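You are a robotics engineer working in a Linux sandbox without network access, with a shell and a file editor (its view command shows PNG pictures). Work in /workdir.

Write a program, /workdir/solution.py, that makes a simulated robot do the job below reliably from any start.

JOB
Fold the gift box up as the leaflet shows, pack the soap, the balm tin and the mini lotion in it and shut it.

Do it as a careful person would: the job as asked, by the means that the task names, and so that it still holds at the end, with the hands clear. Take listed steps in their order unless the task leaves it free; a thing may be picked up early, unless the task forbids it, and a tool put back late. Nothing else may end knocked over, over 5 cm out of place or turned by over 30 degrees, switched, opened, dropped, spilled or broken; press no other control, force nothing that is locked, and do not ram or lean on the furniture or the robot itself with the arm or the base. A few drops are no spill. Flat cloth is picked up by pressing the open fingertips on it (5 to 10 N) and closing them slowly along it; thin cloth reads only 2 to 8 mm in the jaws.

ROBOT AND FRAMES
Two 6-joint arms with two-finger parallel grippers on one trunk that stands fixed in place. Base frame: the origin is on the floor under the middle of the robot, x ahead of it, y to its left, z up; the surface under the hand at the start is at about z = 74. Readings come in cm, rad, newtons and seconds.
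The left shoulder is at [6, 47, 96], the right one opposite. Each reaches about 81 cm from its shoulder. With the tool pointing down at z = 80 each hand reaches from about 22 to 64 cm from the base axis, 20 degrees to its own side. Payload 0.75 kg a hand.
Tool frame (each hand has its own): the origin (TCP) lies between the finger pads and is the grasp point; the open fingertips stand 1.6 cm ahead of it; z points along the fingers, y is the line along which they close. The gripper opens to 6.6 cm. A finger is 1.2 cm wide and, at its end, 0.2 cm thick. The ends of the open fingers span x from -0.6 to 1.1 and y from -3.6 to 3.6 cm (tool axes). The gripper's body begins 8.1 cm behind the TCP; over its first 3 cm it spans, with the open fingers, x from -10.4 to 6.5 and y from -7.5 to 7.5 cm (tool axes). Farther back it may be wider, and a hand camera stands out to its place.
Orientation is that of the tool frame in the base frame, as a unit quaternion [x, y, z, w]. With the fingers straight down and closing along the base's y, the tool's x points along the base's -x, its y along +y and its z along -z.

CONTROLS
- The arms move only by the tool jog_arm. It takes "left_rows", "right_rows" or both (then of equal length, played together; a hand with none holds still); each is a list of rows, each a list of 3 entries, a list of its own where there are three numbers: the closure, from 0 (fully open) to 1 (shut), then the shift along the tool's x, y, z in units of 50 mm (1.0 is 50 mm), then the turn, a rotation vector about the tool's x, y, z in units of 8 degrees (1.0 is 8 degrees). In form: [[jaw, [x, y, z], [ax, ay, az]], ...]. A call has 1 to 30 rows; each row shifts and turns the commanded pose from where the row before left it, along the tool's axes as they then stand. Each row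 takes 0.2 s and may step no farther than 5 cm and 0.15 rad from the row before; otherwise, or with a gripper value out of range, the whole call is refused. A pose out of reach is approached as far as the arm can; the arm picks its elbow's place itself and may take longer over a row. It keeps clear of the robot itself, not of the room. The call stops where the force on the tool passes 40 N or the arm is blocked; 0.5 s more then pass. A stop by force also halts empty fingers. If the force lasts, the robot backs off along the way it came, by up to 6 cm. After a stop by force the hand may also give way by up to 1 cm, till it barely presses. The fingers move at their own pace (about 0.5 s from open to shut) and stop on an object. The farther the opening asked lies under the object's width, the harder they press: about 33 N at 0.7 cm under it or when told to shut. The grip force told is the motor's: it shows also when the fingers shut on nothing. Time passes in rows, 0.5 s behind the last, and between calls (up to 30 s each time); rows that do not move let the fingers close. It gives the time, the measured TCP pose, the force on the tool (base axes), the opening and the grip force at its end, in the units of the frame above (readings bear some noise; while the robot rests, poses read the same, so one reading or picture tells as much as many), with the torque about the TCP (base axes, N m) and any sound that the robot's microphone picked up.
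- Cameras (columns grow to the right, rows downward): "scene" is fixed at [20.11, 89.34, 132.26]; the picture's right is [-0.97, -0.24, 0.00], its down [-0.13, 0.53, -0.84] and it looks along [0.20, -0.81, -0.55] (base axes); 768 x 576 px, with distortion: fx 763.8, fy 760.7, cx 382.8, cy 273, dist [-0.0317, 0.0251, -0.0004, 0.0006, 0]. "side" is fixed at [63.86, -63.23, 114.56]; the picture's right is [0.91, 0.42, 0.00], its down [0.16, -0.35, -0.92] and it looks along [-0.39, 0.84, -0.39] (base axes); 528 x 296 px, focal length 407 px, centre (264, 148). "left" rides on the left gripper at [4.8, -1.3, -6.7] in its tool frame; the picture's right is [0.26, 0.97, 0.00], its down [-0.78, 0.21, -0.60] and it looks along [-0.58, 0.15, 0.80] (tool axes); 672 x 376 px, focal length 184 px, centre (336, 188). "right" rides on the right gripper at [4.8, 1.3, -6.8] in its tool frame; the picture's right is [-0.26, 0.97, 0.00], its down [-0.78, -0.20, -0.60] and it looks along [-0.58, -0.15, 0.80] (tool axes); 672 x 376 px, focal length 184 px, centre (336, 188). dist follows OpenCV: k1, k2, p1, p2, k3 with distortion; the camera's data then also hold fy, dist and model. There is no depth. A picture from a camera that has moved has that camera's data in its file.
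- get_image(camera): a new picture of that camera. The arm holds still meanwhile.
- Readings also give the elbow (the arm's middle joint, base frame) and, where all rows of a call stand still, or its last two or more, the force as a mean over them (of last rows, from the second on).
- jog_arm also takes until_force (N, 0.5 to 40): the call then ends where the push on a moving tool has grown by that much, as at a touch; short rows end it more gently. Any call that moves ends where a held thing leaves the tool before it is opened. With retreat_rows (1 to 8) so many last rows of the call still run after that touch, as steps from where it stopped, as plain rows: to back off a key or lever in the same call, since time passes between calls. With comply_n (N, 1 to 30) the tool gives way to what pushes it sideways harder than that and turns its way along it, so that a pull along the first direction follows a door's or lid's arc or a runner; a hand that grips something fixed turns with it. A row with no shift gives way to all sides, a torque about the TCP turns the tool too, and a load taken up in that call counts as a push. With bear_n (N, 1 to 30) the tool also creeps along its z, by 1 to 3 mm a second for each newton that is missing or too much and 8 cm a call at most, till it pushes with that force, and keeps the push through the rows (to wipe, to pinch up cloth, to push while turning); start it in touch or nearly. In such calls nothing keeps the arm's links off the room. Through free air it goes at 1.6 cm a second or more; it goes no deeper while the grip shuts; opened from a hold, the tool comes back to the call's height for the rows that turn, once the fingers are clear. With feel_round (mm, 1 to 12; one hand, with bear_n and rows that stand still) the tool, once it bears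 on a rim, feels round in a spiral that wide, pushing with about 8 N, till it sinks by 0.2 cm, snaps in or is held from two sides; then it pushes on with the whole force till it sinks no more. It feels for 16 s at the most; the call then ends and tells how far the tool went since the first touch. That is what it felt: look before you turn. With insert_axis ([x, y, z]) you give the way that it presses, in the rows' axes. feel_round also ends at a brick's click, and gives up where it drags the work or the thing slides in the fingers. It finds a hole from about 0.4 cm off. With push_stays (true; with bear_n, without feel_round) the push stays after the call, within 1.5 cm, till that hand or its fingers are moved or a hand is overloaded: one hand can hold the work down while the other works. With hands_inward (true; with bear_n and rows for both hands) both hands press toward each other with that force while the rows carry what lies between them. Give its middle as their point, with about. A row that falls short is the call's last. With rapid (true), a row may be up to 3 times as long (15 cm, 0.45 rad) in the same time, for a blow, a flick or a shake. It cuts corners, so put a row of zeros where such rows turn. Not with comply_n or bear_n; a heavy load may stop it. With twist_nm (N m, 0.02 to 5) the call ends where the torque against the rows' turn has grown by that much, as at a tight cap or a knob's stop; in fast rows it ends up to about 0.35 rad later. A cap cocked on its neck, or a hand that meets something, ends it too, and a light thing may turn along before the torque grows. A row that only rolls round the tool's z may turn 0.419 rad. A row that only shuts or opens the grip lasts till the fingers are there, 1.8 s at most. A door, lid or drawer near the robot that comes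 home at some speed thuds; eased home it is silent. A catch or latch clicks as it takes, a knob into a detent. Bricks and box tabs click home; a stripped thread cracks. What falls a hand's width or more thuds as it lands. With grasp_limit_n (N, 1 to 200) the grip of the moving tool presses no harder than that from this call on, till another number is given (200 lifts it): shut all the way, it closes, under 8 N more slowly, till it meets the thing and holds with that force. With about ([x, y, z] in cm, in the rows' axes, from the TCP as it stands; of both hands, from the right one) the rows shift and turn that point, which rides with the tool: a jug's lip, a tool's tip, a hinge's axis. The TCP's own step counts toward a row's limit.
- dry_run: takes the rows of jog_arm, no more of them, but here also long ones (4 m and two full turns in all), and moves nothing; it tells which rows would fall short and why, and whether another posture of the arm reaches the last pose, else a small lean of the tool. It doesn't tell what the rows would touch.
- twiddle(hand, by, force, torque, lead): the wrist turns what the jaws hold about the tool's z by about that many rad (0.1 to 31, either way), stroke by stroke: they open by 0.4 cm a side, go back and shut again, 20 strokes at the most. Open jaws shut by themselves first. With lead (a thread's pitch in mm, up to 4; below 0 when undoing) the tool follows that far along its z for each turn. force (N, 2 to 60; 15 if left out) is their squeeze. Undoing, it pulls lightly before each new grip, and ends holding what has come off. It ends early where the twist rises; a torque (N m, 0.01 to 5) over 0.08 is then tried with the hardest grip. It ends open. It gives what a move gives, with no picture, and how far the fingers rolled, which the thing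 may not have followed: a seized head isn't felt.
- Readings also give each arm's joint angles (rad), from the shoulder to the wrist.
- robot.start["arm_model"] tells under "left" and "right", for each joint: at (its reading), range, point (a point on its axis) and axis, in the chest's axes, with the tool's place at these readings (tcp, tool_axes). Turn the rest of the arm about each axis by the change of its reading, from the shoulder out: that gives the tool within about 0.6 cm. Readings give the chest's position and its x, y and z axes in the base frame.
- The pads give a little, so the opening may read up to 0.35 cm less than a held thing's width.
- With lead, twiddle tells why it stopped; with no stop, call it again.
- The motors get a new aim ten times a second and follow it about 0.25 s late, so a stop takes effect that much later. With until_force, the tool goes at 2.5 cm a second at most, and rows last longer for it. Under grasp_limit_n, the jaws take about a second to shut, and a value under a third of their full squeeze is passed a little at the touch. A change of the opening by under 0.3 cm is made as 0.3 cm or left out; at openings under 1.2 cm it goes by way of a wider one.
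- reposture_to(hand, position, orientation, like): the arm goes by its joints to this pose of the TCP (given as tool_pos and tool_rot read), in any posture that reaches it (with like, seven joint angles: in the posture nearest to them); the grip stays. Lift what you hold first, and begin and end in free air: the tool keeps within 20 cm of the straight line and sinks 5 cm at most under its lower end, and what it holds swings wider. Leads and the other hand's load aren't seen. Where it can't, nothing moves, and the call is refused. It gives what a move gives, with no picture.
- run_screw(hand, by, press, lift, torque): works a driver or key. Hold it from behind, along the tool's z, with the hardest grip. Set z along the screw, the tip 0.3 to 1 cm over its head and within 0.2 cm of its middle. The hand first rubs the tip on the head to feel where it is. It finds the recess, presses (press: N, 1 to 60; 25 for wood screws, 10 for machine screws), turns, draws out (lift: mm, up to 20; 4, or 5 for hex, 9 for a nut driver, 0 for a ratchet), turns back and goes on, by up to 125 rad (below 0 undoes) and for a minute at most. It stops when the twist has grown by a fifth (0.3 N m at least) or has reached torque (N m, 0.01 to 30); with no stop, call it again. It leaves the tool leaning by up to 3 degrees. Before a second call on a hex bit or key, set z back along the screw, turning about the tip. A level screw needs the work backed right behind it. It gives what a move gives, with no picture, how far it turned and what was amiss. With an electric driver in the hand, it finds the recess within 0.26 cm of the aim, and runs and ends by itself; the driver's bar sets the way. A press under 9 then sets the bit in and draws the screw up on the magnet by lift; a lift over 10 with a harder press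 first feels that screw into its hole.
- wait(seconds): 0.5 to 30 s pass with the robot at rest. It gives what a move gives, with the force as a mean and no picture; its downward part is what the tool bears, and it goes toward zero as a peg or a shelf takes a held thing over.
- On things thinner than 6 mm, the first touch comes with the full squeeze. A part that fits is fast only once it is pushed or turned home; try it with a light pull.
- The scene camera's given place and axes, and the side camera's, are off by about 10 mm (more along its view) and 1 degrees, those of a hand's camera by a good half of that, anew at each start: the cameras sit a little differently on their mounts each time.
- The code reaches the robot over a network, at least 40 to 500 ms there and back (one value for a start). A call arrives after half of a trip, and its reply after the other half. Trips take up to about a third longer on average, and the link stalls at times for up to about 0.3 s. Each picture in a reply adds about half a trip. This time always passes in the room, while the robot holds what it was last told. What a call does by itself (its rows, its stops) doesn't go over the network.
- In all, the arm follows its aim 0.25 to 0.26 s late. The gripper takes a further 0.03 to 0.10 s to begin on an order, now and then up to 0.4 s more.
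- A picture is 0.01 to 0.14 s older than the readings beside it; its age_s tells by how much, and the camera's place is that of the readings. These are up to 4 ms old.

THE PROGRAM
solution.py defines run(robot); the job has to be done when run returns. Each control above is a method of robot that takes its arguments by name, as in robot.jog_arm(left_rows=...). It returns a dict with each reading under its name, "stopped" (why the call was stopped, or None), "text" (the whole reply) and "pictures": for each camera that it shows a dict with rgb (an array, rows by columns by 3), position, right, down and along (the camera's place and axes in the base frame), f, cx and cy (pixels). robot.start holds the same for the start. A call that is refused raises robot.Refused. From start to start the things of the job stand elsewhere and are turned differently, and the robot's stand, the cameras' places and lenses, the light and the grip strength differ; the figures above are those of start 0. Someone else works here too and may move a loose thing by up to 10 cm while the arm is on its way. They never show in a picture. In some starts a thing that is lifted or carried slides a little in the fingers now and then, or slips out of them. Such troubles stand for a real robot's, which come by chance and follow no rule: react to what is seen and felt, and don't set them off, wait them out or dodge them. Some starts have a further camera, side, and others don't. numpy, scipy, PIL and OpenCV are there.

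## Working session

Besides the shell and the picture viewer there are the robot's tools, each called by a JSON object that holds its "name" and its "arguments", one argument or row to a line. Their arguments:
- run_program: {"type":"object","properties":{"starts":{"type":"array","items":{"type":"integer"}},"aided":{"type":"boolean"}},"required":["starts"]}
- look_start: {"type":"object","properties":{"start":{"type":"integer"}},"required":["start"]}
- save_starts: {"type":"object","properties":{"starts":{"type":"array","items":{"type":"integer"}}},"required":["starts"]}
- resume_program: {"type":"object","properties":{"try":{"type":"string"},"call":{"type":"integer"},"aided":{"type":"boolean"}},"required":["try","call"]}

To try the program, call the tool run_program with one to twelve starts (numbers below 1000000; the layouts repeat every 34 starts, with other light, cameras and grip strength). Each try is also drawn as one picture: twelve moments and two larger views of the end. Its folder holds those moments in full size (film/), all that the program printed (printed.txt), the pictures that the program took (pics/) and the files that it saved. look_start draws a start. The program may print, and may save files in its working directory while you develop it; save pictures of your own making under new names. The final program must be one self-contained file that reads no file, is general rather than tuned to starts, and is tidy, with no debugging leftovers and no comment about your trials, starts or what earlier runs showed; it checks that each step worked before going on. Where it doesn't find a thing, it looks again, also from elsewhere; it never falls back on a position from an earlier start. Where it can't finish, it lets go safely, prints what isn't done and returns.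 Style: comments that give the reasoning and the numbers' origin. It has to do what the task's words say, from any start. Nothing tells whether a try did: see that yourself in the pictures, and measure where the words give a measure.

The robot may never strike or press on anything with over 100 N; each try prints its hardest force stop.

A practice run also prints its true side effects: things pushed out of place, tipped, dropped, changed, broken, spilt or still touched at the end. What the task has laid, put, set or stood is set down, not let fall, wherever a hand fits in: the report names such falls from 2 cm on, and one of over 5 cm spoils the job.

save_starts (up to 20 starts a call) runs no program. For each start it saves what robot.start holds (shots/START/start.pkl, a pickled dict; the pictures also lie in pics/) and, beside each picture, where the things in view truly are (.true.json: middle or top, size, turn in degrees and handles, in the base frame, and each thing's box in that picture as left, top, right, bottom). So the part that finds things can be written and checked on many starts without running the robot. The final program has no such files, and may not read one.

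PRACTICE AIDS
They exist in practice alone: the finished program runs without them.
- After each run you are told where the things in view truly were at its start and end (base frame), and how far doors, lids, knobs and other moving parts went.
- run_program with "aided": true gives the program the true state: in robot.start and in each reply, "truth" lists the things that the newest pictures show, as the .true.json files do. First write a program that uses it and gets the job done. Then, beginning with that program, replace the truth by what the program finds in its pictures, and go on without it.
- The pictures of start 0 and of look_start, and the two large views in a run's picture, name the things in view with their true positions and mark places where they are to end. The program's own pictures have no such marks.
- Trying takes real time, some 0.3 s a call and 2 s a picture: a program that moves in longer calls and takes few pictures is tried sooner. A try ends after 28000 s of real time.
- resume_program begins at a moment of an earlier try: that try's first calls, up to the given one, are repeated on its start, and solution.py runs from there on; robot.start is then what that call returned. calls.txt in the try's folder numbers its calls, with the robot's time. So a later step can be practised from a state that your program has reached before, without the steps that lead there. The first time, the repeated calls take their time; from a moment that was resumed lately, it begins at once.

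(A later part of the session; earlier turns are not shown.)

```bash
cd /workdir; cat src/1_base.py
```

```text
"""Fold the gift box as its leaflet shows, pack the soap, the tin and the lotion, and shut the lid.

Units are cm, N and degrees; joint angles are in rad. Most moves are given in the box frame: origin on the table
under the middle of the box's floor, X along the front wall away from the robot, Y toward the lid, Z up.

Three facts shape the work:
- The hands are read some degrees off, so both arms are first calibrated against the blank's known outline.
- A crease gives elastically for about 12 degrees and then keeps only 0.55 to 0.6 of the angle it was held at,
  so whatever is to stand square is bent to about 145 degrees and held there for a while.
- The card is light and slides, so one hand holds it while the other folds.
"""
import math

import cv2
import numpy as np
from scipy.spatial.transform import Rotation

TABLE = 74.0            # height of the table, from the task
BOARD = TABLE + 0.8     # top of the board that the goods lie on
EX, EY, EZ = np.eye(3)


class Stuck(Exception):
    """A step can't be done."""


# ---------------------------------------------------------------------------------------------- geometry

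def V(*numbers):
    return np.array(numbers, float)


def norm(v):
    return float(np.linalg.norm(v))


def unit(v):
    return np.asarray(v, float) / norm(v)


def cosd(angle):
    return math.cos(math.radians(angle))


def sind(angle):
    return math.sin(math.radians(angle))


def turn(rotvec):
    return cv2.Rodrigues(np.asarray(rotvec, float))[0]


def rot(axis, angle):
    return turn(unit(axis) * math.radians(angle))


def rz(angle):
    return rot(EZ, angle)


def frame(z, x):
    """The tool orientation whose fingers point along z and whose x lies nearest to the given one."""
    z = unit(z)
    x = unit(x - z * (x @ z))
    return np.column_stack([x, np.cross(z, x), z])


def lean(toward_x, toward_y, x=-EY):
    """Fingers down, the wrist leaning by these angles. By default the jaws close along X."""
    return frame(-V(math.tan(math.radians(toward_x)), math.tan(math.radians(toward_y)), 1), x)


DOWN = frame(-EZ, -EX)      # fingers straight down, jaws along Y
TIP = V(0.25, 0, 1.6)       # middle of the fingertips' edge in the tool frame, from the task


def lowest_tip(R, side=None, opening=0.0):
    """The lower corner of a leaning fingertip, which is 1.2 wide: of the finger on the given side, if open."""
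    y = 0 if side is None else np.sign(R[:, 1] @ side) * opening / 2
    return V(TIP[0] + 0.6 * np.clip(-5 * R[2, 0], -1, 1), y, TIP[2])


# -------------------------------------------------------------------------------------------- kinematics
# Lengths and axes are those of robot.start["arm_model"]; of the seven joints that are read, the third is fixed.

SHOULDER = {'left': V(6, 47, 96), 'right': V(6, -47, 96)}
JOINT_SIGNS = {'left': V(-1, 1, 1, -1, 1, -1), 'right': np.ones(6)}
UPPER_ARM, ELBOW_SKEW = math.hypot(30, 6), math.atan2(6, 30)
FOREARM, HAND = 30.0, 19.98
FLANGE = V([0, 0, 1], [0, 1, 0], [-1, 0, 0])


def joints(hand, reply):
    return V(*reply[hand + '_joint angles'])[[0, 1, 3, 4, 5, 6]] * JOINT_SIGNS[hand]


def forward(hand, q):
    """The TCP's place and orientation, and its Jacobian (shift over turn)."""
    shoulder = turn(EZ * q[0])
    elbow = SHOULDER[hand] + shoulder @ V(math.sin(q[1] + ELBOW_SKEW), 0, math.cos(q[1] + ELBOW_SKEW)) * UPPER_ARM
    fore = shoulder @ turn(EY * (q[1] + q[2] - math.pi / 2))
    wrist = elbow + FOREARM * fore[:, 0]
    rolled = fore @ turn(EX * q[3])
    bent = rolled @ turn(EY * q[4])
    R = bent @ turn(EX * q[5]) @ FLANGE
    p = wrist + HAND * R[:, 2]
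    axes = V(EZ, shoulder[:, 1], shoulder[:, 1], fore[:, 0], rolled[:, 1], bent[:, 0])
    points = V(SHOULDER[hand], SHOULDER[hand], elbow, wrist, wrist, wrist)
    return p, R, np.c_[np.cross(axes, p - points), axes].T


def inverse(hand, p, R):
    """The joints for a TCP pose, elbow up and wrist bent down; None if it is out of reach."""
    wrist = p - HAND * R[:, 2] - SHOULDER[hand]
    d = norm(wrist)
    if d > UPPER_ARM + FOREARM - 1e-3:
        return None
    q0 = math.atan2(wrist[1], wrist[0])
    q1 = math.acos(wrist[2] / d) - math.acos((UPPER_ARM**2 + d * d - FOREARM**2) / (2 * UPPER_ARM * d)) - ELBOW_SKEW
    q2 = math.pi - math.acos((UPPER_ARM**2 + FOREARM**2 - d * d) / (2 * UPPER_ARM * FOREARM)) + ELBOW_SKEW
    M = (turn(EZ * q0) @ turn(EY * (q1 + q2 - math.pi / 2))).T @ R @ FLANGE.T
    return V(q0, q1, q2, math.atan2(M[1, 0], -M[2, 0]), math.acos(np.clip(M[0, 0], -1, 1)),
             math.atan2(M[0, 1], M[0, 2]))


# ---------------------------------------------------------------------------------------------- the card
# Measured on the flat blank, in the box frame. The ears hang on the side walls, the wings and the flap on the lid.

CARD = 0.27                         # thickness
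HALF_X, HALF_Y = 8.65, 6.9          # the floor's creases
SIDE, EAR_Y = 4.76, 6.57            # height of a side wall; where its ears hinge
BACK, LID, WING_X = 4.81, 12.79, 8.17   # height of the back wall; depth and half width of the lid
SIDES = {'far': 1, 'near': -1}      # the sign of X


def cut_blank():
    """Per panel: its parent, a point of its crease, the axis that it folds up about, and its outline."""
    def both(points):
        return points + [(-x, y) for x, y in points[::-1]]

    panels = {
        'floor': (None, None, None, both([(HALF_X, -HALF_Y), (HALF_X, HALF_Y)])),
        'front_wall': ('floor', -EY * HALF_Y, -EX, both([(8.6, -6.9), (8.6, -11.72)])),
        'wall_top': ('front_wall', -EY * 11.72, -EX, both([(8.4, -11.72), (8.4, -12.4)])),
        'inner_wall': ('wall_top', -EY * 12.4, -EX, both([(8.35, -12.4), (8.05, -16.9)])),
        'back_wall': ('floor', EY * HALF_Y, EX, both([(8.5, 6.9), (8.5, 11.71)])),
        'lid': ('back_wall', EY * 11.71, EX, both([(WING_X, 11.71), (WING_X, 24.5)])),
        'flap': ('lid', EY * 24.5, EX, both([(7.66, 24.5), (6.46, 28.34)]))}
    for end, s in SIDES.items():
        for name, parent, point, axis, outline in (
                ('side', 'floor', EX * s * HALF_X, -EY * s,
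                 [(8.65, -6.57), (13.41, -6.57), (13.41, 6.57), (8.65, 6.57)]),
                ('front_ear', end + '_side', -EY * EAR_Y, -EX,
                 [(8.88, -6.57), (13.2, -6.57), (13.2, -10.7), (12.25, -12.45), (8.88, -12.45)]),
                ('back_ear', end + '_side', EY * EAR_Y, EX,
                 [(8.88, 6.57), (13.2, 6.57), (13.2, 10.2), (12.2, 12.05), (8.88, 12.05)]),
                ('wing', 'lid', EX * s * WING_X, -EY * s,
                 [(8.17, 12.36), (9.3, 12.7), (10.2, 13.55), (11.17, 14.88), (12.1, 16.7), (12.1, 22.27),
                  (8.17, 23.65)])):
            panels[f'{end}_{name}'] = (parent, point, axis, [(s * x, y) for x, y in outline])
    return {name: (*hinge, np.c_[outline, np.zeros(len(outline))]) for name, (*hinge, outline) in panels.items()}


PANELS = cut_blank()
CREASES = list(PANELS)[1:]


def hangs_on(panel, crease):
    return panel is not None and (panel == crease or hangs_on(PANELS[panel][0], crease))


def edges_of(outline):
    """Start, end and outward normal of each edge of a convex outline."""
    for a, b in zip(outline, np.roll(outline, -1, 0)):
        out = np.cross(unit(b - a), EZ)
        yield a, b, out * np.sign(out @ (a - outline.mean(0)))


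FENCES = [V(*[(*out, out @ a) for a, _, out in edges_of(outline)]) for *_, outline in PANELS.values()]


def within(k, points):
    """Which of these points of the flat blank lie on panel k."""
    return (points @ FENCES[k][:, :3].T < FENCES[k][:, 3]).all(1)


def sample_rims():
    """A point every 0.45 cm round each panel: its panel, its place, the edge's direction and outward normal."""
    rows = [(k, *(a + (b - a) * u), *unit(b - a), *out)
            for k, (*_, outline) in enumerate(PANELS.values()) for a, b, out in edges_of(outline)
            for n in [int(norm(b - a) / 0.45)] for u in (np.arange(n) + 0.5) / n]
    rows = V(*rows)
    return rows[:, 0].astype(int), rows[:, 1:4], rows[:, 4:7], rows[:, 7:]


OWNER, RIM, ALONG, OUTWARD = sample_rims()
IS_CUT = ~np.any([within(k, RIM + 0.03 * OUTWARD) for k in range(len(PANELS))], 0)     # else it is a crease
MOVES_WITH = np.array([[hangs_on(panel, crease) for crease in CREASES] for panel in PANELS])[OWNER]


def fold_up(origin, B, angles):
    """Per panel the rotation and shift that take the flat blank's middle plane into the base frame."""
    poses = {'floor': (B, origin + B[:, 2] * CARD / 2)}
    for name, angle in zip(CREASES, angles):
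        parent, point, axis, _ = PANELS[name]
        R, t = poses[parent]
        Q = rot(axis, angle)
        poses[name] = (R @ Q, t + R @ (point - Q @ point))
    return poses


def slabs(poses):
    """The corners of both faces of each panel."""
    return [np.r_[PANELS[name][3] - EZ * CARD / 2, PANELS[name][3] + EZ * CARD / 2] @ R.T + t
            for name, (R, t) in poses.items()]
```

```bash
cd /workdir; cat src/2_vision.py
```

```text
# -------------------------------------------------------------------------------------------- seeing the card

def camera(picture):
    """A picture with its camera's place p, its axes R, and the colour measures that tell card from the rest."""
    u, _, v = np.linalg.svd(np.column_stack([picture['right'], picture['down'], picture['along']]))
    r, g, b = np.moveaxis(picture['rgb'].astype(np.float32), -1, 0)
    # The card's redness is 0.3 or more in any light; table, board and cut edges stay under 0.15.
    return dict(picture, p=V(*picture['position']), R=u @ v, tone=np.dstack([r - g, (r - g) / (r + g + b + 12), g]))


def project(cam, points):
    d = (points - cam['p']) @ cam['R']
    z = np.maximum(d[..., 2], 0.3)
    x, y = d[..., 0] / z, d[..., 1] / z
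    if 'dist' in cam:
        k1, k2, p1, p2, k3 = cam['dist']
        r = np.minimum(x * x + y * y, 1)
        g = 1 + k1 * r + k2 * r**2 + k3 * r**3
        x, y = x * g + 2 * p1 * x * y + p2 * (r + 2 * x * x), y * g + p1 * (r + 2 * y * y) + 2 * p2 * x * y
    return np.stack([cam['cx'] + cam['f'] * x, cam['cy'] + cam.get('fy', cam['f']) * y], -1)


def top_view(cam, image, centre, span, step):
    """The image as seen from straight above on the level plane through centre, and each cell's place."""
    ticks = np.arange(-int(span / step), int(span / step) + 1) * step
    x, y = np.meshgrid(ticks, ticks)
    cells = centre + np.dstack([x, y, 0 * x])
    return cv2.remap(image, project(cam, cells).astype(np.float32), None, cv2.INTER_LINEAR), cells


def is_red(tone):
    return tone[..., 1] > 0.2


def is_backdrop(tone):
    """Neither card nor the robot, which is dark and may hide card."""
    return (tone[..., 1] < 0.12) & (tone[..., 2] > 45)


def is_table(tone):
    return (tone[..., 1] < -0.015) & (tone[..., 2] > 45)


def fill(mask, corners):
    cv2.fillConvexPoly(mask, cv2.convexHull((corners.clip(-8e3, 8e3) * 4).astype(np.int32)), 1, shift=2)


def silhouette(cam, poses):
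    mask = np.zeros(cam['rgb'].shape[:2], np.uint8)
    for corners in slabs(poses):
        if ((corners - cam['p']) @ cam['R'][:, 2]).min() < 1:       # keep what lies before the lens
            corners = np.linspace(corners, np.roll(corners, -1, 0), 12).reshape(-1, 3)
            corners = corners[(corners - cam['p']) @ cam['R'][:, 2] > 1]
        if len(corners) > 2:
            fill(mask, project(cam, corners))
    return mask


def unhidden(cam, poses, points):
    """Which points have no card before them; the last 0.4 cm are their own panel."""
    clear = np.ones(len(points), bool)
    for k, (R, t) in enumerate(poses.values()):
        eye = (cam['p'] - t) @ R
        rays = (points - cam['p']) @ R
        share = -eye[2] / (rays[:, 2] + 1e-9)
        before = (share > 0) & ((1 - share) * np.linalg.norm(rays, axis=1) > 0.4)
        clear &= ~(before & within(k, eye + rays * share[:, None]))
    return clear


def expected_edges(cam, poses, clearance):
    """The rim points that should show: as the border of the red, or as a brown cut edge with red on both sides.

    Gives their indices, places, pixels, the outward normals in the picture, and which are of the second kind.
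    """
    Rs, shifts = (V(*part)[OWNER] for part in zip(*poses.values()))
    rim, along, outward = (np.einsum('nij,nj->ni', Rs, v) for v in (RIM, ALONG, OUTWARD))
    points = rim + shifts
    uv = project(cam, points)
    normal = (project(cam, points + 0.05 * along) - uv)[:, ::-1] * (1, -1)
    normal /= np.linalg.norm(normal, axis=1, keepdims=True) + 1e-9

    def across(shift):
        return ((project(cam, points + shift) - uv) * normal).sum(1)

    normal *= np.sign(across(0.05 * outward))[:, None]
    face, to_eye = Rs[:, :, 2] * CARD / 2, cam['p'] - points
    half_width = across(face)
    mask = silhouette(cam, poses)
    size = np.array(mask.shape[::-1])

    def covered(pixels):
        at = np.rint(uv + normal * (np.abs(half_width) + abs(pixels))[:, None] * np.sign(pixels)).astype(int)
        return mask[tuple(at.clip(0, size - 1).T[::-1])] > 0

    in_view = (-to_eye @ cam['R'][:, 2] > 3) & (uv > 5).all(1) & (uv < size - 6).all(1)
    border = in_view & ~(covered(2.2) | covered(4) | covered(max(4, clearance)))
    line = (in_view & IS_CUT & ((outward * to_eye).sum(1) > 0) & (np.abs(half_width) > 0.45)
            & covered(3) & covered(-3) & unhidden(cam, poses, points))
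    # At a cut edge the red ends with the face that is in sight, at a crease with the outer one.
    side = np.where(IS_CUT, np.sign((face * to_eye).sum(1)), np.sign(half_width)) * border
    i = np.flatnonzero(border | line)
    points = (points + face * side[:, None])[i]
    return i, points, project(cam, points), normal[i], line[i]


def find_edges(cam, uv, normal, line, reach):
    """Search the picture along each normal: how many pixels off the edge truly lies, and whether it was found."""
    steps = np.arange(-reach - 3, reach + 4.0)
    at = (uv[:, None] + steps[None, :, None] * normal[:, None]).astype(np.float32)
    tone = cv2.remap(cam['tone'], at, None, cv2.INTER_LINEAR, borderMode=cv2.BORDER_REPLICATE)
    excess, red = tone[..., 0], tone[..., 1]
    step = (excess[:, 2:-4] - excess[:, 4:-2]) / 6 * (
        is_red(tone[:, :-6]) & is_backdrop(tone[:, 6:]) & (red[:, 5:-1] < 0.14))
    dip = (np.minimum(red[:, :-6], red[:, 6:]) - red[:, 3:-3]) / 0.07 * (is_red(tone[:, :-6]) & is_red(tone[:, 6:]))
    strength = np.where(line[:, None], dip, step) * np.exp(-0.5 * (steps[3:-3] / reach) ** 2)
    best, row = strength.argmax(1), np.arange(len(uv))[:, None]
    window = best[:, None] + np.arange(7)
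    excess, red = excess[row, window], red[row, window]
    fall = np.maximum(excess[:, :-1] - excess[:, 1:], 0)
    depth = np.maximum(red[:, [0, 6]].min(1, keepdims=True) - red, 0)
    fine = np.where(line, depth @ np.arange(-3, 4) / (depth.sum(1) + 1e-6),
                    fall @ np.arange(-2.5, 3) / (fall.sum(1) + 1e-6))
    return steps[best + 3] + fine, strength.max(1) > 1


class World:
    """A Kalman estimate of all that the pictures tell, as one vector x with covariance P.

    Per arm: 6 joint offsets, a shift, and 6 errors of the camera's mount. Then the scene camera's 6 errors, the
    box (place, tilt, heading), the angles of the 14 creases, and 6 errors of the present picture alone.
    """
    AT = {'left': 0, 'right': 15, 'scene': 30}
    BOX, FOLD, OWN = 36, 42, 56
    NEAR, WIDE = (14, 9, 6, 4, 3, 2), (50, 36, 24, 16, 10, 6, 4, 3, 2)      # pixels searched, round by round

    def __init__(self, start):
        # Spreads as the task gives them: a hand is 2 to 6 degrees off, the scene camera 1 cm and 1 degree, a
        # hand's camera half of that.
        arm = np.r_[np.radians([1.5, 1.2, 1.5, 3.5, 2, 2.5]), 0.25, 0.25, 0.4, [0.45] * 3, [0.009] * 3]
        spread = np.r_[arm, arm, [1.2] * 3, [0.015] * 3, 3, 3, 0.02, 0.001, 0.001, 0.1, [0.1] * 14, [1] * 6]
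        self.x, self.P = np.zeros(len(spread)), np.diag(spread**2)
        self.x[self.BOX:self.BOX + 3] = 42, 15, TABLE       # any place will do until find_box has run
        self.calibrating = True
        self.mount = {}
        for hand in SHOULDER:
            cam = camera(start['pictures'][hand])
            p, R, _ = forward(hand, joints(hand, start))
            self.mount[hand] = (cam['p'] - p) @ R, R.T @ cam['R']

    def box(self, x=None):
        """The box frame's origin and axes."""
        b = (self.x if x is None else x)[self.BOX:self.FOLD]
        return b[:3].copy(), turn((b[3], b[4], 0)) @ turn(EZ * b[5])

    @property
    def yaw(self):
        return math.degrees(self.x[self.BOX + 5])

    def poses(self, x):
        return fold_up(*self.box(x), x[self.FOLD:self.OWN])

    def angle(self, crease):
        return self.x[self.FOLD + CREASES.index(crease)]

    def expect(self, i, value, spread):
        if value is not None:
            self.x[i] = value
        self.P[i, :] = self.P[:, i] = 0
        self.P[i, i] = spread**2

    def folded(self, crease, angle, spread):
        self.expect(self.FOLD + CREASES.index(crease), angle, spread)

    def moved(self, cm, degrees, origin=(None, None), yaw=None):
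        self.expect(self.BOX, origin[0], cm)
        self.expect(self.BOX + 1, origin[1], cm)
        self.expect(self.BOX + 5, None if yaw is None else math.radians(yaw), math.radians(degrees))

    def tilted(self, height, tilt, held):
        """A box in a pinch may stand 2 degrees and 3 mm off what is meant; a free one lies flat."""
        self.expect(self.BOX + 2, height, 0.25 if held else 0.02)
        for k, part in enumerate(rz(self.yaw)[:2, 0]):
            self.expect(self.BOX + 3 + k, math.radians(tilt) * part, 0.03 if held else 0.001)

    def corrected(self, cam, x):
        """The camera where x puts it, and how its place and turn depend on x."""
        name = cam['name']
        i = self.AT[name]
        A = np.zeros((6, len(x)))
        A[:, self.OWN:] = np.eye(6)
        if name == 'scene':
            p, R = cam['told'][0] + x[i:i + 3], turn(x[i + 3:i + 6]) @ cam['told'][1]
            A[:, i:i + 6] = np.eye(6)
        else:
            tcp, tool, J = forward(name, cam['told'] + x[i:i + 6])
            offset, axes = self.mount[name]
            lever = tool @ (offset + x[i + 9:i + 12])
            p, R = tcp + x[i + 6:i + 9] + lever, tool @ turn(x[i + 12:i + 15]) @ axes
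            J[:3] += np.cross(J[3:].T, lever).T
            A[:, i:i + 6], A[:3, i + 6:i + 9], A[:3, i + 9:i + 12], A[3:, i + 12:i + 15] = J, np.eye(3), tool, tool
        return dict(cam, p=p + x[self.OWN:self.OWN + 3], R=turn(x[self.OWN + 3:]) @ R), A

    def view(self, name, reply):
        cam = camera(reply['pictures'][name])
        told = cam['p'], cam['R']
        if name != 'scene':         # a hand camera's place stands for the joint readings of that moment
            offset, axes = self.mount[name]
            tool = cam['R'] @ axes.T
            told = inverse(name, cam['p'] - tool @ offset, tool)
        self.x[self.OWN:] = 0
        return self.corrected(dict(cam, name=name, told=told), self.x)[0]

    def fit(self, cam, reaches=NEAR):
        """Pull the model's edges onto the picture's. Nothing is changed unless they then agree."""
        own = V(0.07, 0.07, 0.07, 0.002, 0.002, 0.002) * (0.3 if cam['name'] == 'scene' else 1)
        for k in range(6):
            self.expect(self.OWN + k, 0, own[k])
        free = np.arange(0 if self.calibrating else self.BOX, len(self.x))
        prior, x = np.linalg.inv(self.P[np.ix_(free, free)]), self.x.copy()
        for reach in reaches:
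            cam, A = self.corrected(cam, x)
            poses = self.poses(x)
            i, points, uv, normal, line = expected_edges(cam, poses, 0.6 * reach)
            if len(i) < 20:
                return False
            off, found = find_edges(cam, uv, normal, line, reach)
            found &= ~line | (reach < 10)       # thin lines are too alike for a wide search
            if found.sum() < 20:
                return False
            i, points, uv, normal, off = (a[found] for a in (i, points, uv, normal, off))
            slope = np.stack([((project(cam, points + 0.01 * e) - uv) * normal).sum(1) / 0.01 for e in np.eye(3)], 1)
            J = -np.c_[slope, np.cross(points - cam['p'], slope)] @ A
            J[:, self.BOX:self.FOLD] = np.c_[slope, np.cross(points - self.box(x)[0], slope)]
            for k, crease in enumerate(CREASES):
                (R, t), (_, point, axis, _) = poses[crease], PANELS[crease]
                J[:, self.FOLD + k] = MOVES_WITH[i, k] * np.radians(np.cross(points - t - R @ point, slope) @ R @ axis)
            J, step, noise = J[:, free], np.zeros(len(free)), max(0.5, reach / 4)
            for _ in range(5):                  # least squares, with outliers weighted down
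                weight = 1 / (1 + ((off - J @ step) / (1.5 * noise)) ** 2) / (2 * noise) ** 2
                H = J.T @ (J * weight[:, None]) + prior
                step = np.linalg.solve(H, J.T @ (weight * off) - prior @ (x - self.x)[free])
            x[free] += step
        agree = np.abs(off - J @ step) < 1
        inside = cv2.erode(silhouette(cam, poses), np.ones((5, 5))) > 0
        if agree.sum() < 40 or agree.mean() < 0.7 or is_table(cam['tone'])[inside].mean() > 0.04:
            return False
        self.x = x
        self.P[np.ix_(free, free)] = np.linalg.inv(H)
        return True

    def misfit(self, cam, x):
        """How much of the picture is red where the model has no red, or the other way round."""
        poses = self.poses(x)
        drawn = silhouette(cam, poses)
        _, _, uv, _, line = expected_edges(cam, poses, 4)
        for u, v in np.rint(uv[line]).astype(int):
            drawn[v - 1:v + 1, u - 1:u + 2] = 0
        tone = cam['tone']
        error = (np.clip((tone[..., 1] - 0.12) / 0.18, 0, 1) - drawn) * (is_red(tone) | (tone[..., 2] > 45))
        return float((cv2.GaussianBlur(error, (0, 0), 1.5) ** 2).sum())

    def sweep(self, cams, crease, angles):
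        """Set a crease whose angle is unknown to the one that explains the pictures best."""
        k, x = self.FOLD + CREASES.index(crease), self.x.copy()
        costs = [sum(self.misfit(cam, x) for cam in cams) + 0.05 * abs(x[k] - self.x[k]) for x[k] in angles]
        self.x[k] = angles[int(np.argmin(costs))]

    def find_box(self, cam, span, swing):
        """Slide and turn the card's outline over the red on the table, this far from where it is thought to be."""
        step, middle = 0.5, V(*self.box()[0][:2], TABLE + CARD)
        tone, cells = top_view(cam, cam['tone'], middle, span + 30, step)
        votes = is_red(tone).astype(np.float32) - is_backdrop(tone)
        x, best = self.x.copy(), (0.4, None, None)      # 0.4: the least share of the outline that has to show
        for yaw in self.yaw + np.arange(-swing, swing, 3):
            x[self.BOX + 5] = math.radians(yaw)
            shape = np.zeros((161, 161), np.uint8)
            for corners in slabs(self.poses(x)):
                rays = corners - cam['p']
                shadow = cam['p'] + rays * (middle[2] - cam['p'][2]) / rays[:, 2:]
                fill(shape, (shadow - middle)[:, :2] / step + 80)
            kernel = (2.0 * shape - cv2.dilate(shape, np.ones((7, 7)))) / shape.sum()
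            score = cv2.filter2D(votes, -1, kernel, borderType=cv2.BORDER_CONSTANT)
            score[np.abs(cells - middle).max(-1) > span] = 0
            if score.max() > best[0]:
                best = score.max(), cells.reshape(-1, 3)[score.argmax()], yaw
        if best[1] is None:
            return False
        self.moved(3, 6, *best[1:])
        return self.fit(cam, self.WIDE[1:])


# ------------------------------------------------------------------------------------------- seeing the goods
# Per thing: length, width and height, and a drawing of its top as layers (from, to, width, colour) along its
# length. A layer without width is a disc.

GOODS = {
    'lotion': ((10.1, 3.8, 2.2), [(-4.95, 3, 3.6, (195, 120, 62)), (3, 5, 3.4, (214, 202, 177)),
                                  (-3.85, 2.3, 2.7, (216, 206, 182)), (-0.8, 0, 1.4, (217, 168, 120))]),
    'tin': ((4.9, 4.9, 2.0), [(0, 2.35, 0, (150, 152, 135)), (0, 1.87, 0, (58, 86, 65))]),
    'soap': ((7.5, 4.8, 2.2), [(-3.65, 3.65, 4.6, (178, 142, 150)), (-2.75, 2.75, 3.35, (207, 199, 175))])}
SYMMETRY = {'lotion': 360, 'tin': 1, 'soap': 180}       # degrees after which the top looks the same


def tints(rgb):
    """Brightness and two hues as logarithms, so that light and colour cast only add a constant."""
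    r, g, b = np.moveaxis(np.log(rgb.astype(np.float32) + 12), -1, 0)
    return np.dstack([(r + g + b) / 3, 2 * (r - g), 2 * (b - g)])


def drawing(name, yaw, step):
    """The top's tints, slightly blurred as a camera shows them, and weights that cover the top alone."""
    size, layers = GOODS[name]
    n = int(0.56 * size[0] / step)
    x, y = np.meshgrid(*[np.arange(-3 * n - 1, 3 * n + 2) * step / 3] * 2)
    u, v = x * cosd(yaw) + y * sind(yaw), y * cosd(yaw) - x * sind(yaw)
    rgba = np.zeros((*x.shape, 4), np.float32)
    for a, b, width, colour in layers:
        rgba[(u > a) & (u < b) & (abs(v) < width / 2) if width else np.hypot(u, v) < b] = (*colour, 1)
    rgba = cv2.resize(rgba, (2 * n + 1, 2 * n + 1), interpolation=cv2.INTER_AREA)
    soft, top = cv2.GaussianBlur(rgba, (0, 0), 0.14 / step), (rgba[..., 3] > 0.6).astype(np.float32)
    return tints(soft[..., :3] / np.maximum(soft[..., 3:], 0.01)), top / top.sum()


def match(cam, name, centre, span, step, yaws):
    """The best correlation of the drawing with the picture, less a toll for the wrong hue: score, place, yaw."""
    blur = 0.08 * cam['f'] / norm(centre - cam['p'])        # the drawings leave out print finer than 2 mm
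    rgb, cells = top_view(cam, cv2.GaussianBlur(cam['rgb'], (0, 0), blur), centre, span + 6, step)
    seen, best = tints(rgb), (-9, centre, 0)
    for yaw in yaws:
        drawn, weights = drawing(name, yaw, step)
        mean = (drawn * weights[..., None]).sum((0, 1))
        drawn -= mean
        level = cv2.filter2D(seen, -1, weights)
        contrast = np.maximum((cv2.filter2D(seen**2, -1, weights) - level**2).sum(2), 0)
        own = (drawn**2 * weights[..., None]).sum()
        shared = sum(cv2.filter2D(seen[..., k], -1, drawn[..., k] * weights) for k in range(3))
        score = shared / np.sqrt(own * (contrast + 0.05 * own)) - 0.4 * ((level - mean)[..., 1:] ** 2).sum(2)
        score[np.abs(cells - centre).max(-1) > span] = -9
        if score.max() > best[0]:
            best = score.max(), cells.reshape(-1, 3)[score.argmax()], yaw
    return best


def find_good(cam, name, around, span):
    """The middle of a thing's top and its heading, if it lies within span of a point under it; else None."""
    centre = around + EZ * GOODS[name][0][2]
    _, top, yaw = match(cam, name, centre, span, 0.3, range(0, SYMMETRY[name], 10))
    score, top, yaw = match(cam, name, top, 0.6, 0.1, yaw + np.arange(-7.5, 8, 1.5))
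    return (top, yaw) if score > 0.55 else None     # a top in full view scores about 0.8, anything else under 0.5
```

```bash
cd /workdir; cat dev/lib3.py
```

```text
import numpy as np, cv2, pickle, math
from scipy.spatial.transform import Rotation as Rot
np.set_printoptions(precision=2, suppress=True, linewidth=200)
V=lambda *a:np.array(a,float)
def unit(v):
    v=np.asarray(v,float); return v/np.linalg.norm(v)
def frame(z,x):
    z=unit(z); x=np.asarray(x,float); x=unit(x-z*(x@z)); return np.column_stack([x,np.cross(z,x),z])
def framey(z,y):
    z=unit(z); y=np.asarray(y,float); y=unit(y-z*(y@z)); return np.column_stack([np.cross(y,z),y,z])
def rz(deg): return Rz(math.radians(deg))
def rot(ax,deg): return cv2.Rodrigues(unit(ax)*math.radians(deg))[0]
cosd=lambda a:math.cos(math.radians(a)); sind=lambda a:math.sin(math.radians(a))
EX,EY,EZ=np.eye(3)
_log=open('log.txt','w')
def log(*a): print(*a,file=_log,flush=True)
#KIN
#VIS
HALF=V(.0028,.013,.007,.0045,.003,.0055)
STIFF=V(88,250,220,50,80,15)
TIP=V(.25,0,1.6)
class Stuck(Exception): pass
def sag(q): return V(0,-.023-.028*(math.sin(q[1]+A1)-.6),-.0065,0,-.003,0)
def lean(lx,ly,x=None,y=None):
    z=-unit(V(math.tan(math.radians(lx)),math.tan(math.radians(ly)),1))
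    return frame(z,x) if x is not None else framey(z,y)
def corner(R,side=None,w=6.6):
    x=.25+.6*np.clip(-R[2,0]*5,-1,1)
    return V(x,0 if side is None else np.sign(R[:,1]@side)*w/2,1.6)
class Arm:
    def __init__(s,h,rd,world):
        s.h=h; s.world=world; s.read(rd); s.bias=np.zeros(6); s.sync(); s.qc=s.q+sag(s.q); s.jaw=max(0,min(1,1-s.w/6.6)); s.rows=[]; s.P=TIP
    def errors(s): i=World.AT[s.h]; return s.world.x[i:i+6],s.world.x[i+6:i+9]
    def pose(s,q): dq,dp=s.errors(); p,R=fk(s.h,q+dq); return p+dp,R
    @property
    def goal(s): return s.pose(s.qd)
    @property
    def here(s): return s.pose(s.q)
    def sync(s): s.qd=s.q.copy(); s.qc=s.q.copy(); s.play=np.zeros(6); s.force=np.zeros(3)
    def rebase(s): s.qd=s.q.copy()
    def read(s,rd): s.q=joints(s.h,rd); s.w=rd[s.h+'_gripper_width']; s.F=V(*rd[s.h+'_contact_force'])
    def solve(s,p,R):
        dq,dp=s.errors(); q=ik(s.h,p-dp,R)
        if q is None: raise Stuck(f'the {s.h} hand cannot reach {p}')
        return q-dq
    def aim(s,q):
        s.play=np.clip(s.play+(q-s.qd)/0.002,-1,1); s.qd=q; p,R,J=fk(s.h,q,True)
        qc=q+sag(q)+s.bias+HALF*s.play+J.T@np.r_[s.force/100,np.cross(R@s.P/100,s.force)]/STIFF
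        p0,Ra=fk(s.h,s.qc); p1,Rb=fk(s.h,qc); s.qc=qc; w=Rot.from_matrix(Ra.T@Rb).as_rotvec()
        n=int(max(np.linalg.norm(p1-p0)/4.9,np.linalg.norm(w)/.148))+1
        for i in range(n): s.rows.append([float(s.jaw),((Ra@turn(w*i/n)).T@(p1-p0)/5/n).tolist(),(w/n/math.radians(8)).tolist()])
    def line(s,tip,R,P,jaw=None,force=(0,0,0),step=2.5,n=None):
        p0,Ra=s.goal; t0=p0+Ra@P; s.P=P; f0=s.force; f1=np.asarray(force,float); j0=s.jaw; j1=j0 if jaw is None else jaw
        w=Rot.from_matrix(Ra.T@R).as_rotvec()
        n=n or max(1,int(math.ceil(max(np.linalg.norm(tip-t0)/step,np.linalg.norm(w)/.13,np.linalg.norm(f1-f0)/5))))
        for i in range(1,n+1):
            u=i/n; Ri=Ra@turn(w*u); s.force=f0+(f1-f0)*u; s.jaw=j0+(j1-j0)*u
            s.aim(s.solve(t0+(tip-t0)*u-Ri@P,Ri))
    def travel(s,tip,R,P,jaw=None):
        """by the joints, so that the wrist never winds up; the tip is kept on the straight line's height"""
        qa,qb=s.qd,s.solve(tip-R@P,R); p,Ra=s.goal; ta=p+Ra@P; s.P=P; s.force=np.zeros(3); s.jaw=s.jaw if jaw is None else jaw
        n=int(max(np.linalg.norm(tip-ta)/4,np.abs(qb-qa).max()/.14))+1
        for i in range(1,n+1):
            q=qa+(qb-qa)*i/n; p,Ri=s.pose(q); dz=ta[2]+(tip[2]-ta[2])*i/n-(p+Ri@P)[2]
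            if dz>0: q[1]-=dz/np.linalg.norm((p-SH[s.h])[:2])
            s.aim(q)
    def learn(s):
        if np.linalg.norm(s.here[0]-s.goal[0])<3: s.bias+=(s.qd-s.q)*np.where(np.abs(s.play)>.9,1,.5)
SHORT=lambda n:'gw' if n=='far wing' else ''.join(w[0] for w in n.split())
class Bot:
    def __init__(s,robot):
        s.r=robot; s.last=robot.start if 'left_joint angles' in robot.start else {**robot.wait(seconds=.5),**robot.start}; s.W=World(s.last); s.L,s.R=[Arm(h,s.last,s.W) for h in ('left','right')]; s.T={}; s.upd(s.last); s.calls=0; s.adopt(); s.t0=None
    def upd(s,r):
        for t in s.T.values(): t['old']=1
        for t in r.get('truth',[]) or []: s.T[t['name'].replace('gift box ','').replace('right','far').replace('left','near').replace('lid wing','wing').replace('tuck ','').replace('lid flap','flap')]=t
    def adopt(s): s.c,s.B=s.W.c,s.W.B
    def ang(s): return ' '.join(f"{SHORT(n)}={t['now']:.0f}{'?'*t.get('old',0)}" for n,t in sorted(s.T.items()) if 'now' in t and abs(t['now'])>2.5)
    def to(s,A,q,R=None,P=None,F=(0,0,0),**k):
        """queue a straight move of tool point P to q; all in the box frame"""
        A.line(s.c+s.B@np.asarray(q,float),A.goal[1] if R is None else s.B@R,A.P if P is None else P,force=s.B@np.asarray(F,float),**k)
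    def at(s,A,P=None): p,R=A.goal; return (p+R@(A.P if P is None else P)-s.c)@s.B
    def now(s,A,P=None): p,R=A.here; return (p+R@(A.P if P is None else P)-s.c)@s.B
    def go(s,tag=None,learn=False,**kw):
        arms=[A for A in (s.L,s.R) if A.rows]
        if not arms: return
        n=max(len(A.rows) for A in arms)
        rows={A.h+'_rows':A.rows+[[A.jaw,[0,0,0],[0,0,0]]]*(n-len(A.rows)) for A in arms}
        for A in arms: A.rows=[]
        for i in range(0,n,30):
            s.last=s.r.jog_arm(**{k:r[i:i+30] for k,r in rows.items()},**kw); s.calls+=1
            odd=s.last['stopped'] or 'out of reach' in s.last['text']
            if odd: break
        s.upd(s.last)
        for A in (s.L,s.R): A.read(s.last)
        if tag is not None or odd: s.show(arms,tag)
        for A in (s.L,s.R):
            if s.last['stopped'] and (A in arms or 'force' in s.last['stopped']) or A.h+' hand out of reach' in s.last['text']:
                A.sync()
                if 'left the tool' in s.last['text']: A.qc+=sag(A.q)+A.bias
            elif learn and not odd and A in arms: A.learn()
        return not odd
    def truth(s):
        if 'gift box' not in s.T: return ''
        b=s.T['gift box']; e=V(*b['centre'][:2],b['yaw'])-V(*s.c[:2],math.degrees(math.atan2(s.B[1,0],s.B[0,0])))
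        if s.t0 is not None: e-=s.t0
        return ','.join(f'{x:.1f}' for x in e)+(f" T{b['tilt']}" if b['tilt'] else '')+' '+s.ang()
    def show(s,arms,tag):
        f=lambda v,d=1:','.join(f'{x:.{d}f}' for x in v); out=f"#{s.calls} {tag}"
        for a in arms: out+=f" {a.h[0]} {f(s.now(a))} e {f(s.now(a)-s.at(a))} F {f(a.F@s.B,0)}"+(f" w{a.w:.1f}" if .2<a.w<6.4 else '')
        snd=[l for l in s.last['text'].split('\n') if l and not l.startswith(('t:','left_','right_','chest','left joints','right joints','stops so'))]
        log(out,'|',s.truth(),str(snd)[:400] if snd else '')
    def see(s,name,reaches=(14,9,6,4,3,2),sweeps=()):
        r=s.r.get_image(camera=name); s.calls+=1; s.upd(r); W=s.W; cam=W.view(name,r)
        for a in sweeps: W.sweep(cam,*a)
        n=W.fit(cam,reaches); s.adopt()
        if not W.tuning or not n: log(f"#{s.calls} see {name} n{n} {W.share:.2f}",' '.join(f'{SHORT(h)}={W.angle(h):.0f}' for h in HINGES if abs(W.angle(h))>2.5),'|',s.truth())
        pickle.dump((W.x,W.P,W.mount,W.tuning,[(A.bias,A.qd,A.qc,A.play,A.force,A.jaw,A.P) for A in(s.L,s.R)],s.t0,s.T),open(f'w{s.calls}.pkl','wb'))
        return n
    def up(s,A,z=9):
        q=s.at(A,TIP)
        if A.force.any(): s.to(A,q,P=TIP); s.to(A,q+EZ*.4,n=2)
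        s.to(A,(q[0],q[1],max(z,q[2])),P=TIP)
    def over(s,A,q,R,P,jaw,z=9):
        s.up(A,z); a=s.at(A,TIP)
        if A is s.L and a[0]*q[0]<-9 and min(a[1],q[1])<4: A.travel(s.c+s.B@V(0,6,z),s.B@R,P,jaw)
        A.travel(s.c+s.B@V(q[0],q[1],max(z,q[2]+1.5)),s.B@R,P,jaw); s.to(A,(q[0],q[1],q[2]+1.5)); s.go(learn=True)
        s.to(A,q); s.go(learn=True)
    def toward(s,A,q,deg=None):
        d=SH[A.h]-s.c-s.B@V(*q); d[2]=0; D=np.linalg.norm(d); d=unit(d)@s.B
        deg=np.interp(D,[50,58,65,70,75],[0,15,28,40,50]) if deg is None else deg
        return frame(-EZ*cosd(deg)-d*sind(deg),d)
    def hold(s,A,x,y,R,F=16):
        s.over(A,(x,y,1.1),R,corner(R),1); s.to(A,(x,y,.27),F=(0,0,-F)); s.go('hold')
    def park(s,A,z=12):
        s.up(A,z); A.travel(V(32,40 if A is s.L else -22,98),frame([0,0,-1],[-1,0,0]),TIP); s.go(learn=True)
    def survey(s):
        W=s.W; wide=(50,36,24,16,10,6,4,3,2)
        if not W.find_blank(W.view('scene',s.last)): raise Stuck('no blank')
        for h in('left','right'): W.fit(W.view(h,s.last),wide)
        s.adopt(); s.park(s.R)
        for A,poses in((s.L,[(40,20,90,0,0,180),(44,16,82,10,25,270),(32,14,84,-7,36,270),(34,20,81,0,30,180),(38,30,84,0,20,90),(48,18,84,-15,-10,20),(42,32,82,15,-10,90),(48,24,82,-20,0,180)]),
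                       (s.R,[(36,0,90,0,-15,180),(40,8,82,-25,-30,200),(38,10,82,-15,-42,270),(42,6,86,-5,-40,270),(30,4,81,12,-25,270),(36,6,84,-15,-25,100),(40,4,84,-30,-10,180),(32,8,82,0,-35,180)])):
            for i,(x,y,z,lx,ly,hd) in enumerate(poses):
                A.travel(V(x,y,z),lean(lx,ly,x=rz(hd)@EX),TIP,0); s.go(learn=True); s.see(A.h,wide if i<3 else wide[3:])
            s.park(A)
        s.see('scene'); W.tuning=False
        if 'gift box' in s.T: b=s.T['gift box']; s.t0=V(*b['centre'][:2],0)-V(*s.c[:2],0)
        log('cal',np.degrees(W.x[:6]).round(1),W.x[6:12],np.degrees(W.x[15:21]).round(1),W.x[21:27],s.t0)
    def restore(s,path):
        W=s.W; W.x,W.P,W.mount,W.tuning,arms,s.t0,T=pickle.load(open(path,'rb')); s.T={**T,**s.T}; s.adopt(); s.calls=int(path.split('/w')[-1][:-4])
        for A,a in zip((s.L,s.R),arms): A.bias,A.qd,A.qc,A.play,A.force,A.jaw,A.P=a
def snap(b,name,cam):
    r=b.r.get_image(camera=cam); b.calls+=1; b.upd(r); cv2.imwrite(name+'.png',r['pictures'][cam]['rgb'][...,::-1])
```

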